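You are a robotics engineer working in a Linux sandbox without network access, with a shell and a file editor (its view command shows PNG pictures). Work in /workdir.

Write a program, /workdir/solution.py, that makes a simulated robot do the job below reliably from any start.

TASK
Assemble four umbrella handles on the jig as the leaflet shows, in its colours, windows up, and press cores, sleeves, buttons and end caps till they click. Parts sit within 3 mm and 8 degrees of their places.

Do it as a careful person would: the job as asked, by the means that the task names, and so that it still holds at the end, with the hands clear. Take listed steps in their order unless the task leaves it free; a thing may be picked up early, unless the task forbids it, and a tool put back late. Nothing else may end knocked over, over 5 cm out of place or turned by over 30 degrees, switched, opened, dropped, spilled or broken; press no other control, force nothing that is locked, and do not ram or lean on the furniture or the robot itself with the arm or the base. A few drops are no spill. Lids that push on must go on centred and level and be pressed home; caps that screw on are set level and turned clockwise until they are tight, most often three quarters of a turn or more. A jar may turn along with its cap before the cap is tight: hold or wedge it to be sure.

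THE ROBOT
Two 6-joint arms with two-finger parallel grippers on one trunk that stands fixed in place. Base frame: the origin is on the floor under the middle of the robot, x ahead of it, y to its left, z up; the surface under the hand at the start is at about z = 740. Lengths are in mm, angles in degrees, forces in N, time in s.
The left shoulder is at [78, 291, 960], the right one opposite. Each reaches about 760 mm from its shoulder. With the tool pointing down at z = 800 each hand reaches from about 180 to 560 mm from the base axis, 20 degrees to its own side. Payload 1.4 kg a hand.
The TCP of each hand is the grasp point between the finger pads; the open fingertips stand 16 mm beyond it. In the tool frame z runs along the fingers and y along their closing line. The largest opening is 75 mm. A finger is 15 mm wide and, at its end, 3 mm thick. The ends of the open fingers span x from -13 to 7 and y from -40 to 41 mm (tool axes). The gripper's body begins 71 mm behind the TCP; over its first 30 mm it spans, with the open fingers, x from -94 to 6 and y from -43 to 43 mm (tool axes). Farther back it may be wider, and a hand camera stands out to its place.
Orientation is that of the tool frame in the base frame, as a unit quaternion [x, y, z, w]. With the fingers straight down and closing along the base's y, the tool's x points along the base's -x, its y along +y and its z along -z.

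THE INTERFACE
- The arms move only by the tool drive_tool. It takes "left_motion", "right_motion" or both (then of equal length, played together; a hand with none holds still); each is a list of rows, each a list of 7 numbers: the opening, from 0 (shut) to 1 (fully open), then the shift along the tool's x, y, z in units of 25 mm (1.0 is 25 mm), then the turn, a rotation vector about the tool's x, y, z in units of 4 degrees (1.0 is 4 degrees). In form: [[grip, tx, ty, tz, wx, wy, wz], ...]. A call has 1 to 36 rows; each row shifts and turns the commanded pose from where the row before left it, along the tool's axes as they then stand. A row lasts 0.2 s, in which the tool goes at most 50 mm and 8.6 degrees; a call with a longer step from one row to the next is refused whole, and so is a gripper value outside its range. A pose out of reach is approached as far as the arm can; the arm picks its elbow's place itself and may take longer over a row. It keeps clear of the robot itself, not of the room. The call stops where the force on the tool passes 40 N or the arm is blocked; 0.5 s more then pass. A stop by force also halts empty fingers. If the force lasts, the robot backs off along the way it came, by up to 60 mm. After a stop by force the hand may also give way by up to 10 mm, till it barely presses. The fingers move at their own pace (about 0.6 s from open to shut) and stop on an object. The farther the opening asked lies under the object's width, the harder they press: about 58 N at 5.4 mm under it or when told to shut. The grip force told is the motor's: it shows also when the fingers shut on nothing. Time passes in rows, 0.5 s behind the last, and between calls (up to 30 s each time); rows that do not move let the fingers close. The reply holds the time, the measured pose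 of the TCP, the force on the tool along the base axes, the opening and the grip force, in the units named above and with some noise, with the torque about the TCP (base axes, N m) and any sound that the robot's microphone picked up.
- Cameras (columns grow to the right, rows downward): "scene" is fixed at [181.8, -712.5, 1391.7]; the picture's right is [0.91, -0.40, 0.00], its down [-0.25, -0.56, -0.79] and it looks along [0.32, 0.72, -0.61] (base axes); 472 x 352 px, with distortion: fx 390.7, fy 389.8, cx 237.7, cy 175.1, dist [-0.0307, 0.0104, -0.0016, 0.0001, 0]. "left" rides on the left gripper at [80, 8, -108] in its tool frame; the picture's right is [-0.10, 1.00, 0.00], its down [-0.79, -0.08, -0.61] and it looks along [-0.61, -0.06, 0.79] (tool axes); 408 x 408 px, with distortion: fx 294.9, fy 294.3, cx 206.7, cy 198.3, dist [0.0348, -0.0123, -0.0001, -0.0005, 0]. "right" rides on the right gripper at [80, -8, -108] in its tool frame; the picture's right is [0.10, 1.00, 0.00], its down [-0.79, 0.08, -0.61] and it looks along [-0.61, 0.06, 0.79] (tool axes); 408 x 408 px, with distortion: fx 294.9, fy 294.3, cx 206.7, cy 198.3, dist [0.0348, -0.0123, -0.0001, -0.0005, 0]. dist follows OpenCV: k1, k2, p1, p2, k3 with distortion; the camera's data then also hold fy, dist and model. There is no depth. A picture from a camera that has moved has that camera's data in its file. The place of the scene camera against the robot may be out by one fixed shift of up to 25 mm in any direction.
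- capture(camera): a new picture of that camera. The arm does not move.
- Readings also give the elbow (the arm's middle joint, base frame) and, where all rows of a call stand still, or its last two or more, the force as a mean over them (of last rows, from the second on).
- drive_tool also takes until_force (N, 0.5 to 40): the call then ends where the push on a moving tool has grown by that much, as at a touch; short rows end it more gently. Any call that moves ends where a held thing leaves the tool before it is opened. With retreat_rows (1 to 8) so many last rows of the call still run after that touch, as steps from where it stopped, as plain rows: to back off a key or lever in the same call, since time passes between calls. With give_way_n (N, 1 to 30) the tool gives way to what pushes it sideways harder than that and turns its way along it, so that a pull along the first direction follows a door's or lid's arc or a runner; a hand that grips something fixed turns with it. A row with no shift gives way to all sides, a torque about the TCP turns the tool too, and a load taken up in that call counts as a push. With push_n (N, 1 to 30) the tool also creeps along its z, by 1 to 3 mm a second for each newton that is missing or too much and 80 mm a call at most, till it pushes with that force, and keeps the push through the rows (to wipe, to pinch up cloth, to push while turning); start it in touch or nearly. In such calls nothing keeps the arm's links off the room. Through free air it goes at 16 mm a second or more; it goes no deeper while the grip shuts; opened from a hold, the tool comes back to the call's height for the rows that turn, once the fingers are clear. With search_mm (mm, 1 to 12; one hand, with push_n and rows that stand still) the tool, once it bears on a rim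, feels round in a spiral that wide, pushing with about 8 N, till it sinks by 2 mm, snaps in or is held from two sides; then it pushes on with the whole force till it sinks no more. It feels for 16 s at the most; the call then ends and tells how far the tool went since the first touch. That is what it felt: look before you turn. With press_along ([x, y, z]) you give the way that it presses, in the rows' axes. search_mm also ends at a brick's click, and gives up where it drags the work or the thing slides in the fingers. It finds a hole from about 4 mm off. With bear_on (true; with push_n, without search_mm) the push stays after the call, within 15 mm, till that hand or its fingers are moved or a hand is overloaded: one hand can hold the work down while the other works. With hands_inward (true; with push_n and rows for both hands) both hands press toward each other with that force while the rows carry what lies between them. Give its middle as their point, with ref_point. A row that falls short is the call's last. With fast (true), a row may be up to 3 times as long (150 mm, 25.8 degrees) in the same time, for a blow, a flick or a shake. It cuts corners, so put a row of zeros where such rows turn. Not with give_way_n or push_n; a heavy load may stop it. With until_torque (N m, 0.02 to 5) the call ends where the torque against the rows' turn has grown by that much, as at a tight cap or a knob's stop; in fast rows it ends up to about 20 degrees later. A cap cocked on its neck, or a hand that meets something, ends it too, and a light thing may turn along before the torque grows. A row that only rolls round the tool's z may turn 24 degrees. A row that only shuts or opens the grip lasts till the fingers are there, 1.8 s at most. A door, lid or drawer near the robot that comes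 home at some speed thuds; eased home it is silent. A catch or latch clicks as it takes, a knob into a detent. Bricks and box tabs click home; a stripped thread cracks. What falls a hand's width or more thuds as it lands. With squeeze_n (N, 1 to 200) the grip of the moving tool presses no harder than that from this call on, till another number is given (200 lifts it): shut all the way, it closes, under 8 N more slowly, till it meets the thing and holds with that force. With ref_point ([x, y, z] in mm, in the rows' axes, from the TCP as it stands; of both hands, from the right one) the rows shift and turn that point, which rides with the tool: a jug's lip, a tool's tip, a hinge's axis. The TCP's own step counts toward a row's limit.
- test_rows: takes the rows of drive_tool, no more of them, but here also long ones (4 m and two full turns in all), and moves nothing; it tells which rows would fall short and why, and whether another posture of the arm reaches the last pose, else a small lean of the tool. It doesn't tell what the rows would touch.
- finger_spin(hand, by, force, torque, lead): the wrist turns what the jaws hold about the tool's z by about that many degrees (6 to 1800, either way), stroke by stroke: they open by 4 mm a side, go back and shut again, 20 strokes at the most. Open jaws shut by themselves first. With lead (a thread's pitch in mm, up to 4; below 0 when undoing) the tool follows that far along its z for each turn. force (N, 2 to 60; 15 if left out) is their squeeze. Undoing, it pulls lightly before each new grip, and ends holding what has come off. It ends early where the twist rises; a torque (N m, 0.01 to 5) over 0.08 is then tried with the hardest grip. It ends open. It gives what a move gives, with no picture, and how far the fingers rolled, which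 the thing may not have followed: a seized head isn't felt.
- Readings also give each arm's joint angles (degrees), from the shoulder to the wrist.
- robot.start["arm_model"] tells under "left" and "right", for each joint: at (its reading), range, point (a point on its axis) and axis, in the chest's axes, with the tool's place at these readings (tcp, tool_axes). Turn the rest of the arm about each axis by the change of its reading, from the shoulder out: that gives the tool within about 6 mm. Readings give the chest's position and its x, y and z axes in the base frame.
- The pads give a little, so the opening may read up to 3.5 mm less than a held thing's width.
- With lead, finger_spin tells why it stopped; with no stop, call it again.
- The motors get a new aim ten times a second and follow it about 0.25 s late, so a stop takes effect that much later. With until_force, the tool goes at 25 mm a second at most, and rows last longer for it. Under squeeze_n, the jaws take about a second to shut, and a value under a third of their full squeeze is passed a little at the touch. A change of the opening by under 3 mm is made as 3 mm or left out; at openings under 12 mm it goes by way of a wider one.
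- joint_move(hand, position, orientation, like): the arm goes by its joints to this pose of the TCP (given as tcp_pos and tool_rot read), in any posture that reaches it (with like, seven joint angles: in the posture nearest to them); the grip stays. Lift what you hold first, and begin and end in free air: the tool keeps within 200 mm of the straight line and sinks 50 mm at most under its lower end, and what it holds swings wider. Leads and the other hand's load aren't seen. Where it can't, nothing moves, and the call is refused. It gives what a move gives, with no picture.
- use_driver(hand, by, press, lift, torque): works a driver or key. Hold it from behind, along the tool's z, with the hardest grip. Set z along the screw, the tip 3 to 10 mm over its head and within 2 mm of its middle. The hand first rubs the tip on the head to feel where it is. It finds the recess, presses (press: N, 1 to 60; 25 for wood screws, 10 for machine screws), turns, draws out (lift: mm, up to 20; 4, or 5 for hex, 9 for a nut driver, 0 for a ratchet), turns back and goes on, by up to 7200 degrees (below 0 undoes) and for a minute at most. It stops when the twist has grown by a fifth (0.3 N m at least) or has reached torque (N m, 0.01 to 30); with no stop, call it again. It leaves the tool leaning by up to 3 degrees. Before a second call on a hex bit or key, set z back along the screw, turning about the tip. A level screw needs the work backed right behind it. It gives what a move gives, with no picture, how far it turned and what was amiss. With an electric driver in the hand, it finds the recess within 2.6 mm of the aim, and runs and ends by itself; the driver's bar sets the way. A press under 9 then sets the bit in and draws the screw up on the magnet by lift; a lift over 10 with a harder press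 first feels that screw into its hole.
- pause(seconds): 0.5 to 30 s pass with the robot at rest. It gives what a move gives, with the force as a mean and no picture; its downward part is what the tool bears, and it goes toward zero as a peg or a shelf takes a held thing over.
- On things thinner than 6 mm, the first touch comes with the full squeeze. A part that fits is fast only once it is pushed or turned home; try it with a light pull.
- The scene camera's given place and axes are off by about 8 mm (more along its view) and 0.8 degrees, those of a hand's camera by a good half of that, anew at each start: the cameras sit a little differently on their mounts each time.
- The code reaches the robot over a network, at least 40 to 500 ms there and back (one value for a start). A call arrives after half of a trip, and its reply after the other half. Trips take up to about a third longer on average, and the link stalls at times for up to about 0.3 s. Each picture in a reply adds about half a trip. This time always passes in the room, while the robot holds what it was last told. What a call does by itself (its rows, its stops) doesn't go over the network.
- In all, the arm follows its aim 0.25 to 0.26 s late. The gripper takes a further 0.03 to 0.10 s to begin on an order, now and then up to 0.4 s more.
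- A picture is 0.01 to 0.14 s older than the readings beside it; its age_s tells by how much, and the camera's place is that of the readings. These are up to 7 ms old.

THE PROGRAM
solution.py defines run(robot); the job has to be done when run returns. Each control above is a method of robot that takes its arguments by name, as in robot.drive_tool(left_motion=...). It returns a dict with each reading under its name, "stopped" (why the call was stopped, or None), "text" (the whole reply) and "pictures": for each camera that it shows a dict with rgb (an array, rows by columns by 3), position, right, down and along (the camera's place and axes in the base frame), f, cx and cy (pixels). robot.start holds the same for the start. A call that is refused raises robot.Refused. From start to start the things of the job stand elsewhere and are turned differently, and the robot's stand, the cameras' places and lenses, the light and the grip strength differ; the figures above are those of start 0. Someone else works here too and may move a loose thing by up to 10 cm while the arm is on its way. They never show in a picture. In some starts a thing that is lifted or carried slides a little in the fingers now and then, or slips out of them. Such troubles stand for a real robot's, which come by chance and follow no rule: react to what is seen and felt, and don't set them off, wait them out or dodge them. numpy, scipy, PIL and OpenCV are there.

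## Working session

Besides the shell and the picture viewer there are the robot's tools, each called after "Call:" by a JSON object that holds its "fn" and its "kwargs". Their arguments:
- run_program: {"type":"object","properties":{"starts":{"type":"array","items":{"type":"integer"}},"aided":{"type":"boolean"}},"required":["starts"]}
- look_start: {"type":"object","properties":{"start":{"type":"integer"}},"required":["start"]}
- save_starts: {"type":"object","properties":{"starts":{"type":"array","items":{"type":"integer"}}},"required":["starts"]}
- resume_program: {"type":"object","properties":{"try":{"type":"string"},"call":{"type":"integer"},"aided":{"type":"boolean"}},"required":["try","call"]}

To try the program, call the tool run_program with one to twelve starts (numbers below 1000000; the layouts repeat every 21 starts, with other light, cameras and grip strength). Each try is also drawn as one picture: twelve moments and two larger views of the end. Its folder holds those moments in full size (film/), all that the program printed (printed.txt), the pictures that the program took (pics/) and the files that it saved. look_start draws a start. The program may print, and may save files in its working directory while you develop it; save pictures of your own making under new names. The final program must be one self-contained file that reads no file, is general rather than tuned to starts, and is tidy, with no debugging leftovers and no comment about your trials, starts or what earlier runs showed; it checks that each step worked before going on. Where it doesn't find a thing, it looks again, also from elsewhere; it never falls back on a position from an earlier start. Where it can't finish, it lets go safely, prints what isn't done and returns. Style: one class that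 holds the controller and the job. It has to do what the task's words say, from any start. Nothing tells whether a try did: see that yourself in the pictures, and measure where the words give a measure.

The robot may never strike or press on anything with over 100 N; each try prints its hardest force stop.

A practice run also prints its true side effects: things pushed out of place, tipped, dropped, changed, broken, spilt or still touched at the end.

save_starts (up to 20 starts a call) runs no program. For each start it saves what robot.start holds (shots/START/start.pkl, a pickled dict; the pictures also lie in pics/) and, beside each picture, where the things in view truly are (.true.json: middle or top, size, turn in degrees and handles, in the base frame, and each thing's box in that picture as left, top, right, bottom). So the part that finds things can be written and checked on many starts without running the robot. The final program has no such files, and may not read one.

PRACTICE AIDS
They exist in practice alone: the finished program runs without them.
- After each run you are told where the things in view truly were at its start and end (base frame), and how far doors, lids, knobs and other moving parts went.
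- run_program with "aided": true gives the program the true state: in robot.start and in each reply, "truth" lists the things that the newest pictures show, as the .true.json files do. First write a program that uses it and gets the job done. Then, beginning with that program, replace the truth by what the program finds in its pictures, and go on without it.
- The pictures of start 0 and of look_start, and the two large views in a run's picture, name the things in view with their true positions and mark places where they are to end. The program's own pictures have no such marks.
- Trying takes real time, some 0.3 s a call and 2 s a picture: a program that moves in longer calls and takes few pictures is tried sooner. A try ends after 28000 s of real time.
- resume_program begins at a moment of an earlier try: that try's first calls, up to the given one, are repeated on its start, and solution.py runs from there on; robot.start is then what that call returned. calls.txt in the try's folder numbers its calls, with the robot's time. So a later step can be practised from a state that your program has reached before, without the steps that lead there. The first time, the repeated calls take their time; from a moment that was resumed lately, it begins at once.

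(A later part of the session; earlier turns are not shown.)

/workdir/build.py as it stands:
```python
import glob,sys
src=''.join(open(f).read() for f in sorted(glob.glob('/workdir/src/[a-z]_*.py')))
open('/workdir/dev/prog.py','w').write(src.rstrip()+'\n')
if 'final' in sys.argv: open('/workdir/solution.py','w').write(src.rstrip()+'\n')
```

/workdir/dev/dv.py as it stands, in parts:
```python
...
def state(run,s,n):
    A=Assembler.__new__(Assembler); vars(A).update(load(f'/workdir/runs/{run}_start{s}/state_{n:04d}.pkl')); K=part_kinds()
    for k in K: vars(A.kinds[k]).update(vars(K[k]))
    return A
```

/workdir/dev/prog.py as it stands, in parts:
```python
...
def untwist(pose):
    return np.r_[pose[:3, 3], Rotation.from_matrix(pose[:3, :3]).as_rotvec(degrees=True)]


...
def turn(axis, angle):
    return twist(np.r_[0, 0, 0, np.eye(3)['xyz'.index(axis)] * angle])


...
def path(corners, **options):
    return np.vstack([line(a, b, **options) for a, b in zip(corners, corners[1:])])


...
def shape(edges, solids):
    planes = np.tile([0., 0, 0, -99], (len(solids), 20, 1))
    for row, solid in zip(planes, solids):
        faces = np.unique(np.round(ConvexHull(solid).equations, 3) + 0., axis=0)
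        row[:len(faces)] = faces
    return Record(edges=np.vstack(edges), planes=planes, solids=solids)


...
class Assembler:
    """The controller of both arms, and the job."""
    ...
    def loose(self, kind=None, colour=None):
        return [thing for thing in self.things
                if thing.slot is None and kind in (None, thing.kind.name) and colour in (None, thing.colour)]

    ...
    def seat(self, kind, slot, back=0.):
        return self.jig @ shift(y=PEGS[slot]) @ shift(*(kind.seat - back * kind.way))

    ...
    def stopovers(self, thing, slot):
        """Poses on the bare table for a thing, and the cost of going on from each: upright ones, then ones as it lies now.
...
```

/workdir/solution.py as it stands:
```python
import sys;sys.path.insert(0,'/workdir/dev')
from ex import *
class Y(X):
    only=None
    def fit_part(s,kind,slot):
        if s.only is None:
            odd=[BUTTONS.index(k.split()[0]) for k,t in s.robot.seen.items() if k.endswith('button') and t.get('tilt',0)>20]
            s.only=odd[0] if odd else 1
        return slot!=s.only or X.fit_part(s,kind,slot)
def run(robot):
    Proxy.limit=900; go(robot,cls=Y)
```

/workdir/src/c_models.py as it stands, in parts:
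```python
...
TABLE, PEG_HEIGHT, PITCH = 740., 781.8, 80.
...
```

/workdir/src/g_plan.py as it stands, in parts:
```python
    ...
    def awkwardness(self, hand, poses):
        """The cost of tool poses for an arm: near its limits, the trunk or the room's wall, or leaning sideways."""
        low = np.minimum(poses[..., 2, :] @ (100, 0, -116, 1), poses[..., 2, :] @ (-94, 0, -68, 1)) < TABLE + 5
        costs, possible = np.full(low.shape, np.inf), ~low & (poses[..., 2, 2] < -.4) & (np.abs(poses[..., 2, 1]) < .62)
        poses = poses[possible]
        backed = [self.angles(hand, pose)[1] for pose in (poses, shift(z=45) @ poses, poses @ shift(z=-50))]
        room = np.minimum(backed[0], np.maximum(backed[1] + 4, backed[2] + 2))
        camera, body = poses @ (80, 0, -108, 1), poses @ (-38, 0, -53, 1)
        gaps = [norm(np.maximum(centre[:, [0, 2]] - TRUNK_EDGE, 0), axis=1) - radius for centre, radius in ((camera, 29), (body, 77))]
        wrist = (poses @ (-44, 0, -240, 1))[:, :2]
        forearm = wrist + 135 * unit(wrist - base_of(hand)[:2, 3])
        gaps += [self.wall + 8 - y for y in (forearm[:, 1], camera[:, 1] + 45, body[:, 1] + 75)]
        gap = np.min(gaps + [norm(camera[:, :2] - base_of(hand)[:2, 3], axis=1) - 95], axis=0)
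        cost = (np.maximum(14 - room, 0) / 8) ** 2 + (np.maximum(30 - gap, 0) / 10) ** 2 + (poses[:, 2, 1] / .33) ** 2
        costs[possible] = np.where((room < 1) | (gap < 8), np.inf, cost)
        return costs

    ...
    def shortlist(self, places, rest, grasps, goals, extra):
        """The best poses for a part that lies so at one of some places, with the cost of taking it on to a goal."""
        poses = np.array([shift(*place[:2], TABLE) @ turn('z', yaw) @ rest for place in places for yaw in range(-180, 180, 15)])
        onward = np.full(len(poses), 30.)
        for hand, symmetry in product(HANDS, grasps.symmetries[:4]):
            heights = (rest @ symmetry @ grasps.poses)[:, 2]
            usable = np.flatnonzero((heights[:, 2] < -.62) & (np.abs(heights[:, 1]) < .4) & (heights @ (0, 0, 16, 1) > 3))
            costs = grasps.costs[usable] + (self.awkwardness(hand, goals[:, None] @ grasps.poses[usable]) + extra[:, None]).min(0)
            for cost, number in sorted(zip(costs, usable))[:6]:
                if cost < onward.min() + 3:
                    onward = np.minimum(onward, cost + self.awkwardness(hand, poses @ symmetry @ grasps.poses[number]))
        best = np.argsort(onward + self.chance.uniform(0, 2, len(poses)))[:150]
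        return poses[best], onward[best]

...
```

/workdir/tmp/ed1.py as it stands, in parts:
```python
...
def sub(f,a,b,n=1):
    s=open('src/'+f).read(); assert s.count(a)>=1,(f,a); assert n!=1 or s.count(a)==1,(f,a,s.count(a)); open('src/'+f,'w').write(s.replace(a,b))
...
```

```bash
cd /workdir && cat src/c_models.py dev/ex.py && cat tmp/v1.py
```

```text
# ---------------------------------------------------------------------------------- the things

TABLE, PEG_HEIGHT, PITCH = 740., 781.8, 80.
PEGS = PITCH * np.array([1.5, .5, -.5, -1.5])
SLEEVES = ('black', 'blue', 'pink', 'teal')
BUTTONS = ('red', 'white', 'black', 'yellow')


def finger_shape(gap):
    """The fingers' edges, and the hand as it hides things from its camera, in the tool's frame."""
    edges, solids = [], [block(-94, 7, -48, 48, -100, -64), block(-94, 7, -gap / 2 - 33, gap / 2 + 33, -72, -63.5)]
    for side in (-1, 1):
        def corners(*points):
            return [(x, side * (gap / 2 + y), z) for x, y, z in points]
        edges.append(path(corners((5.85, 2.83, 15.7), (6.05, 7.45, -11.17), (6.2, 17.88, -36.47)), step=2))
        edges.append(line(*corners((5.8, .1, 15.76), (5.8, 1.7, 15.76)), step=.5))
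        if gap > 40:
            edges.append(path(corners((4, 0, 15.9), (-5, 0, 15.9), (-17.24, .04, 2.5), (-28.97, .8, -10.6),
                                      (-43.2, 1.8, -26.2))))
        for cuts in (((16, -5, 2.8), (-11, -29.5, 7.5)), ((-11, -29.5, 7.5), (-56, -78, 28), (-64, -94, 28))):
            solids.append(np.array(corners(*[(x, y, z) for z, back, thick in cuts for x in (back, 6) for y in (0, thick)])))
    return shape(edges, solids)


def jig_shape(half=159.49, thick=17.33, top=13.95, plate=-33.85, front=-74.15, lx=9.20, lh=5.77, lw=13.72, ih=3.54, iw=4.87,
              collar=8.94, cl=13.95, pin=4.88, pl=24.31, er=3.65, sy=149.54, s1=-64.00, s2=-12.82, sr=4.28):
    edges = [line((x, -half, z), (x, half, z), step=7, weight=weight)
             for x, z, weight in ((0, top, .5), (thick, top, .5), (front, plate, .5), (0, plate, .2))]
    solids = [block(0, thick, -half, half, plate, top), block(front, thick, -half, half, plate - 8, plate)]
    for side in (-1, 1):
        y = side * half
        edges.append(path([(thick, y, top), (0, y, top), (0, y, plate), (front, y, plate)], step=4))
        for x in (s1, s2):
            screw = arc(plate, sr, side * sy, x, count=10, weight=.5)
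            edges.append(screw[:, [2, 1, 0, 5, 4, 3, 6, 7]])
    for y in PEGS:
        edges += [rectangle(lx - lh, lx + lh, y - lw, y + lw, top), rectangle(lx - ih, lx + ih, y - iw, y + iw, top),
                  flanks((-cl, y, 0), (0, y, 0), collar, step=3.3), flanks((-pl, y, 0), (-cl, y, 0), pin, step=3.3),
                  arc(-cl, collar, y, count=14, weight=.5), arc(-pl, er, y, count=8, weight=.5)]
        solids += [drum(-cl, 0, collar, y), drum(-pl, -cl, pin, y)]
    return shape(edges, solids)


def core_shape(front=26.46, back=-1.96, radius=16.76, stem=5.68, tail=-26.46, flat=11.81, f0=2.45, f1=21.36, fw=12.64, s0=7.84, s1=16.07,
               sw=12.35, rim=16.37, brim=16.66):
    edges = [flanks((back, 0, 0), (front - 1, 0, 0), radius, step=2), flanks((tail, 0, 0), (back, 0, 0), stem, step=2),
             arc(front, rim), arc(back, brim), arc(tail, stem, start=-80, end=80, count=7, weight=.6),
             rectangle(s0, s1, -sw, sw, flat, step=2, weight=.7), rectangle(f0, f1, -fw, fw, flat, step=2, weight=.4)]
    body = drum(f0, f1, radius)
    body[:, 2] = np.minimum(body[:, 2], flat)
    return shape(edges, [body, drum(back, f0, radius), drum(f1, front, rim), drum(tail, back, stem)])


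def sleeve_shape(front=42., back=-35.6, radius=18.85, rim=19.45, brim=19.15, boss=8.55, tail=-42., w0=17.25, w1=35.5, ww=6.8,
                 bulge=19.75):
    angle, sill = np.degrees(np.arcsin(ww / radius)), np.sqrt(radius ** 2 - ww ** 2)
    edges = [flanks((back + 2, 0, 0), (front - 1, 0, 0), bulge, step=3.5), arc(front, rim), arc(back, brim, weight=.6),
             arc(tail, boss, count=20, weight=.6), flanks((tail, 0, 0), (back, 0, 0), boss, weight=.6)]
    edges += [arc(x, radius, start=-.7 * angle, end=.7 * angle, count=8) for x in (w0, w1)]
    edges += [line((w0 + 2, y, sill), (w1 - 2, y, sill), step=1.3) for y in (-ww, ww)]
    return shape(edges, [drum(back, front, brim), drum(tail, back, boss)])


def cap_shape(front=6.5, back=-5.8, radius=20., rim=19.8, brim=19.):
    edges = [flanks((back + 1, 0, 0), (front, 0, 0), radius, step=1.5), arc(front, rim, count=48), arc(back, brim, count=48)]
    return shape(edges, [np.vstack([drum(front, front, rim), drum(back, back, brim)])])


def rounded_square(half, low, high, lower, upper):
    """Corners (y, z) of a square whose lower and upper corners are rounded."""
    corners = []
    for y, z, radius, start in ((half, high, upper, 0), (half, low, lower, 90), (-half, low, lower, 180), (-half, high, upper, 270)):
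        centre = np.array([y, z]) - radius * np.sign([y, z])
        corners += [centre + radius * np.array([np.sin(a), np.cos(a)]) for a in np.radians(start + np.arange(4) * 30)]
    return np.array(corners + corners[:1])


def catch_shape(thick=3.27, half=11.3, low=-12.86, high=11.8, lower=8.38, upper=5.94, ih=7.56, il=-9.58, iu=8.72, ir=4.92, hx=8.63, hy=6.32,
                top=11.34, under=9.97, rib=12.7):
    outer, inner = rounded_square(half, low, high, lower, upper), rounded_square(ih, il, iu, ir, 2)
    edges = [path([(x, y, z) for y, z in ring[:-1]], step=2.2, weight=weight)
             for x in (-thick, thick) for ring, weight in ((outer, 1), (inner, .6))]
    edges += [line((-hx, y, rib), (hx, y, rib), step=1.8) for y in (-hy, hy)] + [rectangle(-hx, hx, -hy, hy, under, step=1.8, weight=.7)]
    edges += [line((x, 1.8 - hy, top), (x, hy - 1.8, top), step=1.3, weight=.7) for x in (-hx, hx)]
    solids = [np.array([(x, y, z) for x in (-thick, thick) for y, z in (*outer[i:i + 3], *inner[i:i + 3])]) for i in range(0, 16, 2)]
    return shape(edges, solids + [block(-hx, hx, -hy, hy, under, top)])


def button_shape(hx=8.16, hy=5.58, hz=4.15, radius=1.4):
    inner = np.array([hx, hy, hz]) - radius
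    corners = block(*np.c_[-inner, inner].ravel())
    edges = [flanks(a, b, radius, step=1.3) for a, b in product(corners, corners) if (a < b).sum() == (a != b).sum() == 1]
    box = inner + .8 * radius
    return shape(edges, [block(*np.c_[-box, box].ravel())])


def tray_shape():
    """The holder with two rails; its frame is in the middle of its plate's top."""
    edges = [rectangle(-42.2, 42.2, -121.5, 121.5, 0, step=8), block_edges(13.5, 37.7, -113.5, 113.5, 0, 7.8, step=8)]
    edges += [line((x, -113.5, z), (x, 113.5, z), step=8)
              for x, z in ((-29.4, 0), (-29.4, 12.5), (-24.3, 12.5), (-16.4, 12.5), (-11.6, 12.5), (-11.6, 0))]
    return shape(edges, [block(-42.2, 42.2, -121.5, 121.5, -10, 0), block(13.5, 37.7, -113.5, 113.5, 0, 7.8),
                         block(-29.4, -11.6, -113.5, 113.5, 0, 12.5)])


def hand_points(gap):
    """Points on the hand's skin, in the tool's frame: fingers, body, wrist and camera; one set for each gap."""
    return SKIN[:, :3] + np.multiply.outer(gap / 2, SKIN[:, 3:] * (0, 1, 0))


SKIN = np.array(
    [(x, side * y, z, side)
     for z, back, thick in ((16, -5, 2.8), (12, -9, 3.5), (7, -13.5, 4.4), (1, -18.5, 5.4), (-7, -26, 6.8), (-16, -34, 9.5),
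                            (-26, -43, 13.7), (-38, -57, 18.5), (-54, -78, 23))
     for x in np.linspace(back, 6.2, 3 if z > 10 else 5) for side in (-1, 1) for y in (0, thick)]
    + list(product((-94, -69, -44, -19, 7), (-46, -23, 0, 23, 46), (-68,), (0,)))
    + list(product((-94, -44, 7), (-46, 46), (-101,), (0,))) + list(product((-80, -8), (-32, 0, 32), (-135, -175), (0,)))
    + [(x, y, z, 0) for x, z in ((62, -86), (96, -112), (112, -136), (35, -112)) for y in (-32, -11, 11, 32)], float)


def grasp_set(rows, symmetries):
    """Grasps from rows of the tool's pose on the part, the part's width there and a cost."""
    poses, widths, costs = map(np.array, zip(*rows))
    return Record(poses=poses, widths=widths, costs=costs, symmetries=symmetries)


def round_grasps(station, width, best_pitch):
    """Grasps across a round part; the last entry of a row tells whether it can go on the jig so."""
    for lean, pitch, flip in product(range(-180, 180, 10), range(-24, 61, 6), (0, 180)):
        pose = shift(station) @ turn('x', lean) @ turn('z', flip) @ turn('y', -pitch) @ DOWN @ shift(3.55, 0, -7)
        yield pose, width, ((pitch - best_pitch) / 22) ** 2, abs(lean) <= 30 and not flip


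def pinch(rotation, point):
    """The tool's pose that puts the middle of the fingertips' lower edge at a point, and no corner below it."""
    slope = np.clip(-rotation[2, 0] / .35, -1, 1)
    position = point - apply(rotation, (.5 + 2.5 * slope, 0, 15 - 1.5 * abs(slope)))
    position[2] = point[2] - apply(rotation, [(-5, 0, 16), (6, 0, 16)])[:, 2].min()
    return shift(*position) @ rotation


def small_grasps(level, sides):
    """Grasps of a catch or button: across y from above for the jig, and across any of the sides to move it."""
    for pitch in range(-20, 56, 5):
        yield pinch(turn('y', -pitch) @ DOWN, np.array([0, 0, level])), sides[0][1], ((pitch - 10) / 25) ** 2, True
    for (base, width), angle, flip, bite, aside in product(sides, range(-180, 180, 6), (0, 180), (6, 3.5, 1), (0, -3, 3)):
        pose = base @ turn('z', flip) @ turn('y', -angle) @ DOWN @ shift(aside - .5, 0, bite - 16)
        yield pose, width, (6 - bite) ** 2 / 25 + aside ** 2 / 8, False


def rough_grasps(model, pose):
    """Grasps that aren't square with a small part at a pose, for tight places."""
    turns = inv(frame(pose[:3, :3])) @ np.array([turn('z', yaw) @ turn('y', -pitch) @ turn('x', side) @ DOWN for yaw in range(-120, 121, 10)
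                                                 for pitch in range(-18, 49, 6) for side in range(-30, 31, 10)])
    x, y, z = np.moveaxis(apply(inv(turns), np.vstack(model.solids + [model.edges[::3, :3]])), -1, 0)
    for bite, aside in product((6, 4, 2, 0, -3, -6), (0, -3, 3, -6, 6)):
        def between(margin):
            return (z < bite + margin) & (x - aside < 5.5 + margin) & (x - aside > -5.5 - margin - .9 * (bite - z))
        low, high = (side * np.where(between(3), side * y, -20).max(1) for side in (-1, 1))
        share, span = between(-1.5).mean(1), sum(np.where(between(-1.5), side * y, -20).max(1) for side in (-1, 1))
        for row in np.flatnonzero((share > .2) & (span > .75 * (high - low))):
            cost = 5 + 6 * max(0, .55 - share[row]) + aside ** 2 / 20
            yield turns[row] @ shift(aside - .5, (low[row] + high[row]) / 2, bite - 16), high[row] - low[row], cost


def grounded(model, rotation):
    """The pose of a shape that is turned so and stands on z = 0."""
    return shift(z=-apply(rotation, np.vstack(model.solids))[:, 2].min()) @ rotation


def kind(name, model, grasps, seat, symmetries, rests, tilts=(), leaning=(), patch=None, **facts):
    """A kind of part.

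    It goes to its seat (from the peg's root) along `way`, nose first.  It is clear of its mate
    `clear` before the seat, meets it `entry` before the seat and is let go `short` before it.
    It lies turned by one of `rests`, or `leaning` on a rail; let go at one of `tilts`, it rights itself.
    """
    rows = list(grasps)
    rests, leaning, tilts = ([grounded(model, rotation) for rotation in turns]
                             for turns in ([np.eye(4), *rests], leaning, [np.eye(4), *tilts]))
    return Record(name=name, shape=model, seat=np.array(seat), grasps=grasp_set([row[:3] for row in rows], symmetries),
                  fitting=grasp_set([row[:3] for row in rows if row[3]], symmetries),
                  rests=rests, leaning=leaning, tilts=tilts,
                  patch=patch or model.solids, middle=patch[0].mean(0) if patch else np.zeros(3), **facts)


def part_kinds():
    """The kinds of parts in the leaflet's order."""
    same, half = np.eye(4), turn('z', 180)
    pushed = dict(way=np.array([1., 0, 0]), round=True, short=0., contrast=(1., 1.), play=(1.2, 1.2), rests=[],
                  tolerance=(2, .5, .5, 2, 1.5, 1.5))
    dropped = dict(way=np.array([0., 0, -1]), round=False, aside=(0, 0), lift=0.)
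    catch_sides = [(same, 22.5), (shift(z=10) @ turn('z', 90), 17.2)]
    button_sides = [(same, 11.2), (turn('z', 90), 16.3), (turn('x', 90), 8.4)]
    kinds = [
        kind('core', core_shape(), round_grasps(9, 33.2, 30), (-41.8, 0, 0), nose=26.5, clear=20, entry=9, aside=(0, .3), lift=0.,
             colours=['black'] * 4, area=(700, 2200), symmetries=[same], **pushed),
        kind('catch', catch_shape(), small_grasps(-1., catch_sides), (-29.85, 0, 4.2), nose=13, clear=32, entry=21.3, short=10.5,
             play=(.75, 2), tolerance=(.4, .9, 1.5, 3, 2, 1.5), contrast=(.7, 2.5), colours=['beige'] * 4, area=(90, 750),
             symmetries=[same, half], rests=[turn('y', 77), turn('x', 90)],
             tilts=[turn(axis, side * angle) for axis, angle in (('x', 15), ('y', 6)) for side in (-1, 1)], **dropped),
        kind('sleeve', sleeve_shape(), round_grasps(-4, 39.3, 14), (-55.6, 0, 0), nose=42, clear=62, entry=30.2, aside=(0, .8),
             lift=1.6, colours=SLEEVES, area=(1300, 4300), symmetries=[same], **pushed),
        kind('button', button_shape(), small_grasps(.3, button_sides), (-29.5, 0, 21), nose=4.2, clear=16, entry=4., short=0.,
             play=(1, 1), tolerance=(.5, .5, 1.2, 3, 3, 1.5), contrast=(.6, 3), colours=BUTTONS, area=(55, 400),
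             symmetries=[same, half, turn('x', 180), turn('y', 180)], rests=[turn('x', 90), turn('y', 90)],
             leaning=[turn('x', 40), turn('y', 25), turn('y', 50)],
             tilts=[turn(axis, side * 22) for axis in 'xy' for side in (-1, 1)], **dropped),
        kind('cap', cap_shape(), round_grasps(-.5, 40, 30), (-97.8, 0, 0), nose=6.5, clear=20, entry=6.5, aside=(0, -.6), lift=0.,
             colours=['white'] * 4, area=(130, 800), symmetries=[turn('x', roll) for roll in range(-30, 31, 10)],
             patch=[np.vstack([arc(x, 20, start=-52, end=52, count=7)[:, :3] for x in (-4, 6)])], **pushed)]
    return {entry.name: entry for entry in kinds}


import sys;sys.path.insert(0,'/workdir/dev')
from dv import *
import traceback,resource
def quiet(): sys.stdout=open('out.txt','w',buffering=1)
class Abort(BaseException): pass
class Proxy:
    limit=2200
    def __init__(s,r): s.r=r; s.n=0; s.start=r.start; s.Refused=r.Refused; s.truth=r.start.get('truth') or []; s.t=0; s.seen={}
    def __getattr__(s,k):
        f=getattr(s.r,k)
        def g(**a):
            s.n+=1
            if s.n>s.limit: raise Abort()
            r=f(**a); s.t=r.get('time_s',s.t)
            if k=='capture': s.truth=r.get('truth') or []; s.seen.update({t['name']:t for t in s.truth})
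            else:
                ex=[l for l in r['text'].split('\n') if l and not l.startswith(('time_s','left_','right_','chest','truth','right joints allow','left joints allow','stops so far','head pan')) and 'hardest press' not in l]
                if ex: print('   [%d] REPLY'%s.n,' | '.join(ex)[:200])
            return r
        return g
def pd(P): return '(%.0f %.0f %.0f) yaw %.0f tilt %.0f'%(*P[:3,3],np.degrees(np.arctan2(P[1,0],P[0,0])),np.degrees(np.arccos(np.clip(P[2,2],-1,1))))
def td(t): return '%s %s %s s%.2f'%(t.colour,t.kind.name,pd(t.pose),t.score)
class X(Assembler):
    def __init__(s,robot):
        quiet(); s.last=None; Assembler.__init__(s,Proxy(robot)); pickle.dump(robot.start,open('start.pkl','wb')); s.resumed=False; s.slot=0
    def save(s,name):
        d={k:v for k,v in s.__dict__.items() if k not in('robot','reply','last','view')}; d['_n']=s.robot.n
        pickle.dump(d,open('state_%04d.pkl'%s.robot.n,'wb')); print('== %s  call %d t %.0f cpu %.0f MB %d'%(name,s.robot.n,s.robot.t,time.process_time(),resource.getrusage(0).ru_maxrss//1024))
    @classmethod
    def restore(cls,robot,f):
        quiet(); s=cls.__new__(cls); s.last=None; d=load(f); s.robot=Proxy(robot); s.robot.n=d.pop('_n'); s.__dict__.update(d); s.resumed=True
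        K=part_kinds()
        for k in K: s.kinds[k].__dict__.update(K[k].__dict__)
        return s
    def keep(s,name,**k):
        v=s.view; a=s.arms[v.hand]
        pickle.dump(dict(tag=name,n=v.n,h=v.hand,gap=v.gap,c=v.command,q=v.joints,truth=s.robot.truth,pose=v.pose,camera=a.camera,jig=s.jig,grip=a.grip if a.held else None,held=a.held and a.held.kind.name,table=a.table.copy(),**k),open('looks.pkl','ab'))
    def near(s,th,r=45):
        T=sorted([t for t in s.robot.truth if t['name'].endswith(th.kind.name)],key=lambda t:norm(t['centre']-th.pose[:3,3]))
        return ' | true %s (%.0f %.0f %.0f) yaw %s tilt %s'%(T[0]['name'],*T[0]['centre'],T[0].get('yaw'),T[0].get('tilt')) if T and norm(T[0]['centre']-th.pose[:3,3])<r else ' | no truth near'
    def off(s,h):
        a=s.arms[h]; o=s.offset(h,s.slot); return '%.1f (%.1f %.1f) r%s'%(o[0],*o[1],np.round(untwist(inv(s.jig)@s.tool(h)@a.grip)[3:],1))
    # ---- logged steps
    def look(s,h):
        s.view=Assembler.look(s,h); s.view.n=s.robot.n; s.keep('look'); return s.view
    def find_all(s):
        if s.resumed: return True
        r=Assembler.find_all(s); print('FIND_ALL',r); return r
    def clear_jig(s):
        if any(s.in_the_way(t.pose[:3,3]) for t in s.loose('catch')+s.loose('button')): s.save('clear')
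        return Assembler.clear_jig(s)
    def fit_part(s,kind,slot):
        if not s.fitted(kind,slot): s.slot=slot; s.save('%s %d'%(kind.name,slot))
        return Assembler.fit_part(s,kind,slot)
    def recover(s):
        print('   in',' < '.join(f.name for f in traceback.extract_tb(sys.exc_info()[2])[::-1] if 'prog.py' in f.filename),'call',s.robot.n); Assembler.recover(s)
    def find_jig(s,v):
        r=Assembler.find_jig(s,v); print('   find_jig',v.hand,r,'Q %.2f'%(s.last.quality if s.last else 0),pd(s.jig)); return r
    def take_stock(s,views):
        pickle.dump(dict(calls=[v.n for v in views],errors=s.errors,doubt=s.doubt,arms={h:(a.camera,a.table) for h,a in s.arms.items()}),open('survey_%04d.pkl'%s.robot.n,'wb'))
        Assembler.take_stock(s,views); print('STOCK call',s.robot.n,'fixtures',[('tray '+pd(f.pose)) if len(f.shape.edges) else np.round(f.shape.solids[0].mean(0)).tolist() for f in s.fixtures])
        for t in s.loose(): print('     ',td(t))
    def inspect(s,th):
        t=td(th); n=s.robot.n; r=Assembler.inspect(s,th); print('  inspect[%d+%d] %s -> %s'%(n,s.robot.n-n,t,pd(th.pose)+' s%.2f'%th.score+s.near(th) if r else 'NONE'+s.near(th,130))); return r
    def feel_floor(s,th,v): r=Assembler.feel_floor(s,th,v); print('   floor %.2f'%r)
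    def press_button(s,h,th,slot,c):
        n=s.robot.n; r=Assembler.press_button(s,h,th,slot,c); print('  BUTTON[%d]'%n,r,s.near(Record(kind=th.kind,pose=s.seat(th.kind,slot))),'seat',s.seat(th.kind,slot)[:3,3]); return r
    def poke(s,h,p): Assembler.poke(s,h,p); print('   poke',(s.tool(h)-pinch(frame(s.tool(h)[:3,:3]),p))[:3,3])
    def shift_aside(s,th,slot,direct=None):
        print('  stage? %s direct %s'%(td(th),direct and '%s %.1f'%(direct.hand,direct.cost))); r=Assembler.shift_aside(s,th,slot,direct)
        if r: print('  STAGED',td(th),'call',s.robot.n)
        return r
    def pick(s,th,plan,exact):
        print('  pick[%d] %s cost %.1f w %.1f open %.1f'%(s.robot.n,plan.hand,plan.cost,plan.width,plan.opening),np.round(untwist(plan.grasp@DOWN),1),'tool',np.round(untwist(plan.start@plan.grasp@DOWN)[3:])); Assembler.pick(s,th,plan,exact)
    def mount(s,h,slot):
        print('  mount[%d]'%s.robot.n); th=s.arms[h].held; Assembler.mount(s,h,slot); print('  MOUNTED',th.kind.name,slot,'clicks',s.clicks)
    def enter(s,h,slot,b):
        r=Assembler.enter(s,h,slot,b); print('  entered[%d]'%s.robot.n,r); return r
    def settle(s,h,*a,**k):
        n=s.robot.n; r=Assembler.settle(s,h,*a,**k); print('   settle %.2f in %d'%(r,s.robot.n-n)); return r
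    def press(s,h,d):
        p=s.tool(h)[:3,3]; r=Assembler.press(s,h,d); print('  press[%d]'%s.robot.n,r,'at',s.force,'of %.1f'%norm(s.strongest(h,s.arms[h].joints,d,0)),s.tool(h)[:3,3]-p); return r
    def slide(s,h,slot,goal):
        o=s.off(h); r=Assembler.slide(s,h,slot,goal); print('   slide',o,'->',s.off(h)); return r
    def nudge(s,h,*a): Assembler.nudge(s,h,*a); print('   nudge',a[1:],s.off(h) if s.arms[h].held else '')
    def note_touch(s,h,e): print('   touch %.2f'%e); Assembler.note_touch(s,h,e)
    def locate(s,th,v):
        P=th.pose; q=Assembler.locate(s,th,v); print('   locate[%d] %s Q %.2f'%(v.n,th.kind.name,q),untwist(inv(P)@th.pose),s.near(th)); s.keep('loc',kind=th.kind.name,thing=th.pose); return q
    def check_grip(s,v):
        a=s.arms[v.hand]; P=a.first_grip; q=Assembler.check_grip(s,v); print('   grip[%d] gap %.1f Q %.2f'%(v.n,a.gap,q),untwist(inv(P)@a.grip),'' if P is a.first_grip else 'SLID'); s.keep('grip'); return q
    def sight_jig(s,v,b=None):
        P=inv(v.pose)@s.jig; s.last=None; r=Assembler.sight_jig(s,v,b); print('   jig[%d]'%v.n,r,'Q %.2f'%(s.last.quality if s.last else 0),untwist(inv(P)@inv(v.pose)@s.jig)); s.keep('jig'); return r
    def check_catch(s,h,th,slot):
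        try: Assembler.check_catch(s,h,th,slot)
        finally: print('  catch check[%d]'%s.robot.n,s.near(Record(kind=th.kind,pose=s.seat(th.kind,slot))))
def go(robot,resume=None,cls=X):
    s=cls.restore(robot,resume) if resume else cls(robot)
    try: s.assemble(); s.save('end')
    except Abort: print('ABORT')
    except Exception: traceback.print_exc(file=sys.stdout)
    for h,a in s.arms.items(): print('drag',h,a.drag.ravel())
import sys;sys.path.insert(0,'/workdir/dev')
from dv import *
def view(f):
    d=load(f); v=prepare(d['pic'],d['table']); v.pose=d['pose']; v.blockers=finger_shape(d['gap']).planes@d['camera']; return d,v
if __name__=='__main__':
    out,s,cols,size=sys.argv[1],float(sys.argv[2]),int(sys.argv[3]),int(sys.argv[4]); ims=[]
    for pat in sys.argv[5:]:
        for f in sorted(glob.glob(pat)):
            d,v=view(f); c=project(v.lens,apply(inv(d['camera']),(0,0,12)))
            ims.append(label(draw(v,[],s,crop=c,size=size),f.split('/')[1][4:]+' '+f.split('/')[-1][4:-4]))
    cv2.imwrite(out,grid(ims,cols))
```

```bash
cd /workdir && python build.py && timeout 500 python tmp/p3.py
```

```text
0 0 left cost 32.9 w 16.3 tool [-14.  14.  90.] -> [440. 547. 746.] tilt 110 [ 34. -44.  69.] t 3
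0 0 left cost 36.0 w 8.4 tool [ -0.   0. -15.] -> [278. 277. 745.] tilt 90 [  -0.    0. -105.] t 1
0 0 left cost 4.2 w 16.3 tool [  2.  18. -15.] -> [494. 493. 746.] tilt 22 [ -0. -50.  -0.] t 1
  direct left 0.0
0 3 left cost 31.5 w 16.3 tool [-23. -24. -87.] -> [251. 250. 746.] tilt 110 [ 10.  39. -29.] t 2
0 3 left cost 36.0 w 8.4 tool [-0. -0. 60.] -> [413. 304. 745.] tilt 90 [-0. -0. 45.] t 1
0 3 left cost 5.2 w 16.3 tool [-12. -28. -44.] -> [332.  88. 746.] tilt 22 [  49.   13. -143.] t 2
  direct right 0.1
3 0 left cost 32.9 w 16.3 tool [-14.  14.  90.] -> [413. 250. 746.] tilt 110 [ -7. -52. -14.] t 4
3 0 left cost 4.3 w 16.3 tool [  2.  18. -15.] -> [440. 412. 746.] tilt 22 [-13. -49. -28.] t 2
  direct left 0.0
3 3 right cost 33.4 w 16.3 tool [ 14.  14. -88.] -> [ 521. -344.  746.] tilt 110 [-14. -51. -28.] t 4
3 3 right cost 12.6 w 16.3 tool [ -2.  -6. -30.] -> [278. 115. 745.] tilt 90 [ 4. -5. 75.] t 1
3 3 left cost 36.0 w 16.3 tool [  -0.   -0. -105.] -> [359. 412. 745.] tilt 90 [ 0. -0. 75.] t 4
3 3 left cost 6.4 w 16.3 tool [  38.   29. -100.] -> [278.  34. 744.] tilt 0 [ -56.  -23. -125.] t 1
  direct right 0.0
2 0 left cost 32.9 w 16.3 tool [ 14.  14. -89.] -> [305. 250. 746.] tilt 110 [-34. -44. -69.] t 3
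2 0 left cost 4.2 w 16.3 tool [ 12.  15. -74.] -> [440. 412. 746.] tilt 22 [ 33. -42.  70.] t 2
  direct left 0.0
2 3 right cost 34.0 w 16.3 tool [ 24. -23.  88.] -> [ 278. -236.  746.] tilt 110 [-21.  36.  57.] t 3
2 3 right cost 5.8 w 16.3 tool [ 16. -27.  59.] -> [359. -20. 746.] tilt 22 [-49.  13. 143.] t 1
  direct left 0.0
```

```bash
cd /workdir && cat src/e_move.py
```

```text
    def links(self, hand):
        arm = self.arms[hand]
        return arm.joints - flex(arm.command - arm.joints)

    def strain(self, hand, joints, force):
        """How far the commands have to lead the joints for the tool to push with a force (base axes)."""
        pose, jacobian = forward(hand, joints)
        return np.degrees(np.degrees(jacobian[:3].T @ pose[:3, :3].T @ force) / 1000 / STIFFNESS)

    def friction(self, hand, way=0.):
        """How far the joints trail their commands while they turn one way (1) or the other (-1), or are at ease (0)."""
        arm = self.arms[hand]
        pose, jacobian = forward(hand, arm.joints)
        levers = -np.degrees(pose[2, :3] @ jacobian[:3])
        size = FRICTION + LEVER_FRICTION * levers + BEND_FRICTION * arm.joints + arm.drag[1]
        return IMBALANCE[hand] + arm.drag[0] + way * size

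    def note_lag(self, hand, way, excess):
        """Learns from the joints that have just turned and trailed by so much more than foreseen."""
        arm, excess = self.arms[hand], np.clip(excess, -.5, .5) * way
        arm.drag = np.clip(arm.drag + [.22 * excess * way, .1 * excess], [[-.6], [-.3]], [[.6], [.3]])

    def steer(self, hand, goals, pace=1., **options):
        """Takes the links through joint angles: each command leads by the friction of the way its joint goes."""
        now, commands, way = self.links(hand), [], np.zeros(6)
        low, easy, high = self.friction(hand, np.array([[-1], [0], [1]]))
        lead = np.clip(self.arms[hand].command - now, low, high)
        for goal in goals:
            way = np.sign(goal - now) * (np.abs(goal - now) > .04)
            lag = easy + way * (high - easy) * (1 if pace < .5 else .6)
            fresh = np.where(way, lag + flex(lag), lead)
            if pace < .5 and np.abs(fresh - lead).max() > .4:
                commands.append((now + .85 * fresh + .15 * lead, 1.))
            now, lead = np.where(way, goal, now), fresh
            commands.append((now + lead, pace))
        if self.drive({hand: commands}, 1, **options):
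            raise RuntimeError('the arm met something on its way')
        if FEELING < pace < .5:
            self.note_lag(hand, way, now - self.links(hand))

    def step(self, hand, steps):
        """Turns some links by a little."""
        arm, start, way = self.arms[hand], self.links(hand), np.sign(steps)
        lag = self.friction(hand, way) - way * EASE
        lag += .18 * np.clip(start + steps + flex(lag) - arm.joints, -1, 1)
        lag = np.where(way, lag, np.clip(arm.command - arm.joints, *self.friction(hand, np.array([[-.55], [.55]]))))
        command = start + steps + flex(lag) + lag
        if self.drive({hand: [(command + way * KICK, 1.), (command, 1.)]}):
            raise RuntimeError('the arm met something on its way')
        self.note_lag(hand, way, start + steps - self.links(hand))

    def route(self, hand, poses, step=12.):
        """The joint angles along straight lines from where the tool is through these poses."""
        points = [self.tool(hand)]
        for goal in poses:
            start = points[-1]
            way = untwist(inv(start) @ goal)
            count = int(max(norm(way[:3]), 3 * norm(way[3:])) / step + .99)
            points += [start @ twist(way * (i + 1) / count) for i in range(count)]
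        goals, room = self.angles(hand, np.array(points[1:] or points))
        if room.min() < -8:
            raise RuntimeError('a pose is out of reach')
        return goals

    def move(self, hand, poses, pace=1., **options):
        """Moves the tool along straight lines."""
        self.steer(hand, self.route(hand, poses, 45 * pace), pace, **options)

    def lowest(self, hand, pose):
        arm = self.arms[hand]
        points = [hand_points(arm.gap)] + ([apply(arm.grip, solid) for solid in arm.held.kind.shape.solids] if arm.held else [])
        return apply(pose, np.vstack(points))[:, 2].min()

    def above(self, hand, pose):
        """The pose raised over everything on the table, and drawn in as far as the arm's reach asks."""
        pose = shift(z=max(0, SAFE_HEIGHT - self.lowest(hand, pose))) @ pose
        inward = unit((base_of(hand) - pose)[:3, 3] * (1, 1, 0))
        poses = np.array([shift(*inward * length) @ pose for length in range(0, 61, 5)])
        return poses[np.argmax(np.minimum(self.angles(hand, poses)[1], 0))]

    def travel(self, hand, goal):
        """Goes to a pose over the top of everything on the table, and well round the shoulder."""
        up, over = self.above(hand, self.tool(hand)), self.above(hand, goal)
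        radials = [(pose @ (0, 0, -108, 1) - base_of(hand)[:, 3])[:3] * (1, 1, 0) for pose in (up, over)]
        first, last = (shift(*unit(radial) * max(0, 205 - norm(radial))) @ pose for radial, pose in zip(radials, (up, over)))
        poses, ends = [up, first], self.angles(hand, np.array([first, last]))[0]
        if self.arms[hand].adrift:
            self.move(hand, poses, .5)
            poses = []
            with suppress(self.robot.Refused):
                self.take_command(hand, ends[0])
        count = int(np.abs(ends[1] - ends[0]).max() / 7) + 1
        for part in np.arange(1, count) / count:
            pose = first @ inv(forward(hand, ends[0])[0]) @ forward(hand, ends[0] + part * (ends[1] - ends[0]))[0]
            pose[2, 3] += max(up[2, 3] + part * (over[2, 3] - up[2, 3]) - pose[2, 3], SAFE_HEIGHT - self.lowest(hand, pose))
            poses.append(pose)
        self.move(hand, poses + [last, over, goal])

    def park(self, hand):
        if norm((self.tool(hand) - around(hand, 260, 25, 950))[:3, 3]) > 40:
            self.travel(hand, around(hand, 260, 25, 950))

    def make_room(self, hand):
        self.park(HANDS[hand == 'left'])

    def settle(self, hand, goal, tolerance, point=np.eye(4), tries=6):
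        """Brings a frame that rides with the tool to a goal, moving only the joints that help; gives the miss."""
        arm, tolerance = self.arms[hand], np.array(tolerance, float)
        for attempt in range(tries + 1):
            miss = untwist(inv(self.tool(hand) @ point) @ goal) / tolerance
            if norm(miss) < 1 or attempt == tries:
                return norm(miss)
            jacobian = adjoint(inv(point)) @ forward(hand, arm.joints)[1] / tolerance[:, None]
            options = []
            for chosen in np.array(list(product((0, 1), repeat=6))[1:]):
                slopes = jacobian * chosen
                steps = np.linalg.solve(slopes.T @ slopes + .05 * np.eye(6), slopes.T @ miss) * chosen
                options.append((norm(miss - slopes @ steps) ** 2 + .4 * norm(slopes * SCATTER) ** 2, steps))
            self.step(hand, min(options, key=lambda option: option[0])[1])

    def strongest(self, hand, joints, axes, slant):
        """The greatest push along the first of three axes, if it may slant by so much to spare the wrist."""
        angles = np.radians(np.arange(0, 360, 15))
        ways = np.c_[np.ones(len(angles)), slant * np.sin(angles), slant * np.cos(angles)] @ axes
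        forces = np.array([way * MOST_LAG / np.abs(self.strain(hand, joints, way)).max() for way in ways])
        force = forces[np.argmax(forces @ axes[0])]
        return force * min(1, MOST_FORCE / norm(force))

    def neutral(self, hand):
        """The command that holds the arm where it is, with no push."""
        return self.links(hand) + self.friction(hand)

    def nudge(self, hand, axes, along, across):
        """Pushes lightly along the first of three axes while a side force goes round, so that an edge slips in."""
        joints = self.arms[hand].joints
        pose, jacobian = forward(hand, joints)
        steps = np.linalg.solve(jacobian, np.r_[axes[0] @ pose[:3, :3], 0, 0, 0])
        command = self.links(hand) + self.friction(hand, np.clip(steps / .05, -.8, .8) * (STIFFNESS > 50))
        forces = [(along, across * np.sin(a), across * np.cos(a)) for a in np.radians(np.arange(0, 361, 45))] + [(along, 0, 0)]
        self.drive({hand: [(command + self.strain(hand, joints, force @ axes), .5) for force in forces]})

    def press(self, hand, axes):
        """Pushes ever harder along the first of three axes till the part clicks; tells whether it did."""
        joints, start, command, clicks = self.arms[hand].joints, self.tool(hand), self.neutral(hand), self.clicks
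        straight, *slanted = (self.strongest(hand, joints, axes, slant) for slant in (0, .1, .2, .3, .4))
        for force in [straight * size / norm(straight) for size in np.r_[3, np.arange(6, norm(straight), 2)]] + [straight] + slanted:
            stop = self.drive({hand: [(command + self.strain(hand, joints, force), .6)]})
            self.force = axes @ force
            if stop or self.clicks > clicks or norm(self.tool(hand)[:3, 3] - start[:3, 3]) > 10:
                break
        self.drive({hand: [(self.neutral(hand), 1.)]})
        return self.clicks > clicks

    def set_fingers(self, hand, opening, **options):
        self.arms[hand].opening = opening
        self.drive({hand: []}, 1, **options)
        return self.arms[hand].gap
```

```bash
cd /workdir && cat > tmp/p4.py <<'E'
from v1 import *
A=state('022',0,1275); A.wall=A.top[...,1].max()+5; A.bare=np.pad(A.bare,((0,0),(0,CELLS.shape[1]-A.bare.shape[1])))
for t in A.things: t.sides=None
slot=0
th=A.loose('button',BUTTONS[slot])[0]; K=th.kind
th.pose,th.sides=A.seat(K,slot,1)@turn('x',180),2
old=Assembler.shortlist
def sl(s,places,rest,grasps,goals,extra):
    p,o=old(s,places,rest,grasps,goals,extra); print(len(places),'rest',untwist(rest).round(),'goals',len(goals),'extra',extra.min().round(1),extra.max().round(1),'->',np.percentile(o,[0,10,50,100]).round(1)); 
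    print('   yaws',np.unique(np.round(np.degrees(np.arctan2(p[:,1,0],p[:,0,0]))),return_counts=True))
    return p,o
Assembler.shortlist=sl
A.stopovers(th,slot)
E
python tmp/p4.py
```

```text
230 rest [0. 0. 4. 0. 0. 0.] goals 1 extra 0.0 0.0 -> [0. 0. 0. 0.]
   yaws (array([-180., -165., -150., -135., -120., -105.,  -90.,  -75.,  -60.,  -45.,  -30.,  -15.,    0.,   15.,   30.,   45.,   75.,   90.,  105.,  120.,  135.,  150.,  165.]), array([ 3,  6, 11,  9,  8,  4,  9,  7,  6,  4,  5,  5, 10,  7,  7,  7,  7,  4, 11,  6,  3,  5,  6]))
230 rest [ 0.  0.  5. 90.  0.  0.] goals 150 extra 0.0 3.0 -> [30. 30. 30. 30.]
   yaws (array([-180., -165., -150., -135., -120., -105.,  -90.,  -75.,  -60.,  -45.,  -30.,  -15.,    0.,   15.,   30.,   45.,   60.,   75.,   90.,  105.,  120.,  135.,  150.,  165.]), array([ 4,  6,  8,  3,  3,  5,  5,  6,  6,  8,  2,  7,  7,  4,  7,  3, 12,  4,  6, 12,  7,  9,  7,  9]))
230 rest [   0.    0.    4. -180.   -1.   -0.] goals 30 extra 30.0 30.0 -> [30. 30. 30. 30.]
   yaws (array([-180., -165., -150., -135., -120., -105.,  -90.,  -75.,  -60.,  -45.,  -30.,  -15.,    0.,   15.,   30.,   45.,   60.,   75.,   90.,  105.,  120.,  135.,  150.,  165.]), array([ 7,  4,  6,  7,  4,  3,  6,  6,  8,  3,  8,  8,  5,  7,  7,  7,  8, 11,  5,  3,  7,  8,  7,  5]))
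```

```bash
cd /workdir && cat > tmp/e1.py <<'E'
import sys; sys.path.insert(0,'tmp')
from ed1 import *
f='src/g_plan.py'
sub(f,"""            usable = np.flatnonzero((heights[:, 2] < -.62) & (np.abs(heights[:, 1]) < .4) & (heights @ (0, 0, 16, 1) > 3))
""","""            usable = np.flatnonzero((heights[:, 2] < -.62) & (np.abs(heights[:, 1]) < .4) & (heights @ (0, 0, 16, 1) > 3)
                                    & ((heights @ BULGES).min(1) > 5))
""")
sub(f,"""        low = np.minimum(poses[..., 2, :] @ (100, 0, -116, 1), poses[..., 2, :] @ (-94, 0, -68, 1)) < TABLE + 5
""","""        low = (poses[..., 2, :] @ BULGES).min(-1) < TABLE + 5
""")
sub('src/c_models.py',"""

def grasp_set(""","""BULGES = np.array([(100, 0, -116, 1), (-94, 0, -68, 1)]).T


def grasp_set(""")
E
cat tmp/ed1.py; python tmp/e1.py; grep -n -B3 -A3 BULGES src/c_models.py; python build.py; python tmp/p4.py; timeout 500 python tmp/p3.py
```

```text
import re
def sub(f,a,b,n=1):
    s=open('src/'+f).read(); assert s.count(a)>=1,(f,a); assert n!=1 or s.count(a)==1,(f,a,s.count(a)); open('src/'+f,'w').write(s.replace(a,b))
def between(f,a,b,new):
    s=open('src/'+f).read(); i=s.index(a); j=s.index(b,i) if b else len(s); open('src/'+f,'w').write(s[:i]+new+s[j:])
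230 rest [0. 0. 4. 0. 0. 0.] goals 1 extra 0.0 0.0 -> [0. 0. 0. 0.]
   yaws (array([-180., -165., -150., -135., -120., -105.,  -90.,  -75.,  -60.,  -45.,  -30.,  -15.,    0.,   15.,   30.,   45.,   75.,   90.,  105.,  120.,  135.,  150.,  165.]), array([ 3,  6, 11,  9,  8,  4,  9,  7,  6,  4,  5,  5, 10,  7,  7,  7,  7,  4, 11,  6,  3,  5,  6]))
230 rest [ 0.  0.  5. 90.  0.  0.] goals 150 extra 0.0 3.0 -> [30. 30. 30. 30.]
   yaws (array([-180., -165., -150., -135., -120., -105.,  -90.,  -75.,  -60.,  -45.,  -30.,  -15.,    0.,   15.,   30.,   45.,   60.,   75.,   90.,  105.,  120.,  135.,  150.,  165.]), array([ 4,  6,  8,  3,  3,  5,  5,  6,  6,  8,  2,  7,  7,  4,  7,  3, 12,  4,  6, 12,  7,  9,  7,  9]))
230 rest [   0.    0.    4. -180.   -1.   -0.] goals 30 extra 30.0 30.0 -> [30. 30. 30. 30.]
   yaws (array([-180., -165., -150., -135., -120., -105.,  -90.,  -75.,  -60.,  -45.,  -30.,  -15.,    0.,   15.,   30.,   45.,   60.,   75.,   90.,  105.,  120.,  135.,  150.,  165.]), array([ 7,  4,  6,  7,  4,  3,  6,  6,  8,  3,  8,  8,  5,  7,  7,  7,  8, 11,  5,  3,  7,  8,  7,  5]))
0 0 left cost 32.9 w 16.3 tool [-14.  14.  90.] -> [440. 547. 746.] tilt 110 [ 34. -44.  69.] t 4
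0 0 left cost 36.0 w 8.4 tool [ -0.   0. -15.] -> [278. 277. 745.] tilt 90 [  -0.    0. -105.] t 1
0 0 left cost 4.2 w 16.3 tool [  2.  18. -15.] -> [494. 493. 746.] tilt 22 [ -0. -50.  -0.] t 1
  direct left 0.0
0 3 left cost 31.5 w 16.3 tool [-23. -24. -87.] -> [251. 250. 746.] tilt 110 [ 10.  39. -29.] t 2
0 3 left cost 36.0 w 8.4 tool [-0. -0. 60.] -> [413. 304. 745.] tilt 90 [-0. -0. 45.] t 1
0 3 left cost 5.2 w 16.3 tool [-12. -28. -44.] -> [332.  88. 746.] tilt 22 [  49.   13. -143.] t 1
  direct right 0.1
3 0 left cost 32.9 w 16.3 tool [-14.  14.  90.] -> [413. 250. 746.] tilt 110 [ -7. -52. -14.] t 4
3 0 left cost 4.3 w 16.3 tool [  2.  18. -15.] -> [440. 412. 746.] tilt 22 [-13. -49. -28.] t 3
  direct left 0.0
3 3 right cost 33.4 w 16.3 tool [ 14.  14. -88.] -> [ 521. -344.  746.] tilt 110 [-14. -51. -28.] t 4
3 3 right cost 12.6 w 16.3 tool [ -2.  -6. -30.] -> [278. 115. 745.] tilt 90 [ 4. -5. 75.] t 1
3 3 left cost 36.0 w 16.3 tool [  -0.   -0. -105.] -> [359. 412. 745.] tilt 90 [ 0. -0. 75.] t 4
3 3 left cost 6.4 w 16.3 tool [  38.   29. -100.] -> [278.  34. 744.] tilt 0 [ -56.  -23. -125.] t 2
  direct right 0.0
2 0 left cost 32.9 w 16.3 tool [ 14.  14. -89.] -> [305. 250. 746.] tilt 110 [-34. -44. -69.] t 3
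2 0 left cost 4.2 w 16.3 tool [ 12.  15. -74.] -> [440. 412. 746.] tilt 22 [ 33. -42.  70.] t 2
  direct left 0.0
2 3 right cost 34.0 w 16.3 tool [ 24. -23.  88.] -> [ 278. -236.  746.] tilt 110 [-21.  36.  57.] t 3
2 3 right cost 5.8 w 16.3 tool [ 16. -27.  59.] -> [359. -20. 746.] tilt 22 [-49.  13. 143.] t 1
  direct left 0.0Traceback (most recent call last):
  File "/workdir/tmp/e1.py", line 4, in <module>
    sub(f,"""            usable = np.flatnonzero((heights[:, 2] < -.62) & (np.abs(heights[:, 1]) < .4) & (heights @ (0, 0, 16, 1) > 3))
    ~~~^^^^^^^^^^^^^^^^^^^^^^^^^^^^^^^^^^^^^^^^^^^^^^^^^^^^^^^^^^^^^^^^^^^^^^^^^^^^^^^^^^^^^^^^^^^^^^^^^^^^^^^^^^^^^^^^^^^^^^^^^^^^^^^^
    ""","""            usable = np.flatnonzero((heights[:, 2] < -.62) & (np.abs(heights[:, 1]) < .4) & (heights @ (0, 0, 16, 1) > 3)
    ^^^^^^^^^^^^^^^^^^^^^^^^^^^^^^^^^^^^^^^^^^^^^^^^^^^^^^^^^^^^^^^^^^^^^^^^^^^^^^^^^^^^^^^^^^^^^^^^^^^^^^^^^^^^^^^^^^^^^^^^^^^^^^^^
                                        & ((heights @ BULGES).min(1) > 5))
                                        ^^^^^^^^^^^^^^^^^^^^^^^^^^^^^^^^^^
    """)
    ^^^^
  File "/workdir/tmp/ed1.py", line 3, in sub
    s=open('src/'+f).read(); assert s.count(a)>=1,(f,a); assert n!=1 or s.count(a)==1,(f,a,s.count(a)); open('src/'+f,'w').write(s.replace(a,b))
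      ~~~~^^^^^^^^^^
FileNotFoundError: [Errno 2] No such file or directory: 'src/src/g_plan.py'
```

```bash
cd /workdir && sed -i "s#'src/g_plan.py'#'g_plan.py'#; s#'src/c_models.py'#'c_models.py'#" tmp/e1.py && python tmp/e1.py && grep -n -B3 -A3 BULGES src/c_models.py; python build.py; python tmp/p4.py | grep -v yaws; timeout 500 python tmp/p3.py
```

```text
116-    + list(product((-94, -69, -44, -19, 7), (-46, -23, 0, 23, 46), (-68,), (0,)))
117-    + list(product((-94, -44, 7), (-46, 46), (-101,), (0,))) + list(product((-80, -8), (-32, 0, 32), (-135, -175), (0,)))
118-    + [(x, y, z, 0) for x, z in ((62, -86), (96, -112), (112, -136), (35, -112)) for y in (-32, -11, 11, 32)], float)
119:BULGES = np.array([(100, 0, -116, 1), (-94, 0, -68, 1)]).T
120-
121-
122-def grasp_set(rows, symmetries):
230 rest [0. 0. 4. 0. 0. 0.] goals 1 extra 0.0 0.0 -> [0. 0. 0. 0.]
230 rest [ 0.  0.  5. 90.  0.  0.] goals 150 extra 0.0 3.0 -> [2.1 2.1 2.1 2.2]
230 rest [   0.    0.    4. -180.   -1.   -0.] goals 30 extra 2.1 2.2 -> [3.1 3.1 3.1 3.1]
0 0 left cost 5.0 w 16.3 tool [-14.  14.  90.] -> [413. 250. 746.] tilt 110 [ 27. -47.  56.] t 4
0 0 left cost 4.2 w 16.3 tool [-9. 16. 59.] -> [359.  88. 746.] tilt 22 [-26. -45. -56.] t 2
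  direct left 0.0
0 3 left cost 3.8 w 16.3 tool [-23. -24. -87.] -> [305. 250. 746.] tilt 110 [ 26.  34. -72.] t 2
0 3 left cost 5.2 w 16.3 tool [-20. -26. -73.] -> [305. -20. 746.] tilt 22 [-15.  36.  43.] t 2
  direct right 0.1
3 0 left cost 5.1 w 16.3 tool [-14.  14.  90.] -> [413. 304. 746.] tilt 110 [-27. -47. -56.] t 4
3 0 left cost 4.2 w 16.3 tool [  9.  16. -59.] -> [440. 412. 746.] tilt 22 [-13. -49. -28.] t 2
  direct left 0.0
3 3 right cost 6.0 w 16.3 tool [ 19.  19. -88.] -> [ 521. -317.  746.] tilt 110 [-30. -39. -71.] t 4
3 3 right cost 4.2 w 16.3 tool [ 12.  15. -74.] -> [ 521. -479.  746.] tilt 22 [ -0. -50.  -0.] t 1
  direct right 0.0
2 0 left cost 5.0 w 16.3 tool [ 14.  14. -89.] -> [305. 250. 746.] tilt 110 [-34. -44. -69.] t 3
2 0 left cost 4.2 w 16.3 tool [ 12.  15. -74.] -> [440. 412. 746.] tilt 22 [ 33. -42.  70.] t 2
  direct left 0.0
2 3 left cost 6.4 w 16.3 tool [-28. -28. -86.] -> [440. 493. 746.] tilt 110 [ 22.  29. -73.] t 3
2 3 left cost 8.2 w 16.3 tool [  4.   5. -75.] -> [359. -20. 745.] tilt 90 [  2.   6. -30.] t 1
2 3 right cost 4.3 w 16.3 tool [-24.   6. 148.] -> [359. 250. 746.] tilt 22 [ 13. -49.  28.] t 3
  direct left 0.0
```

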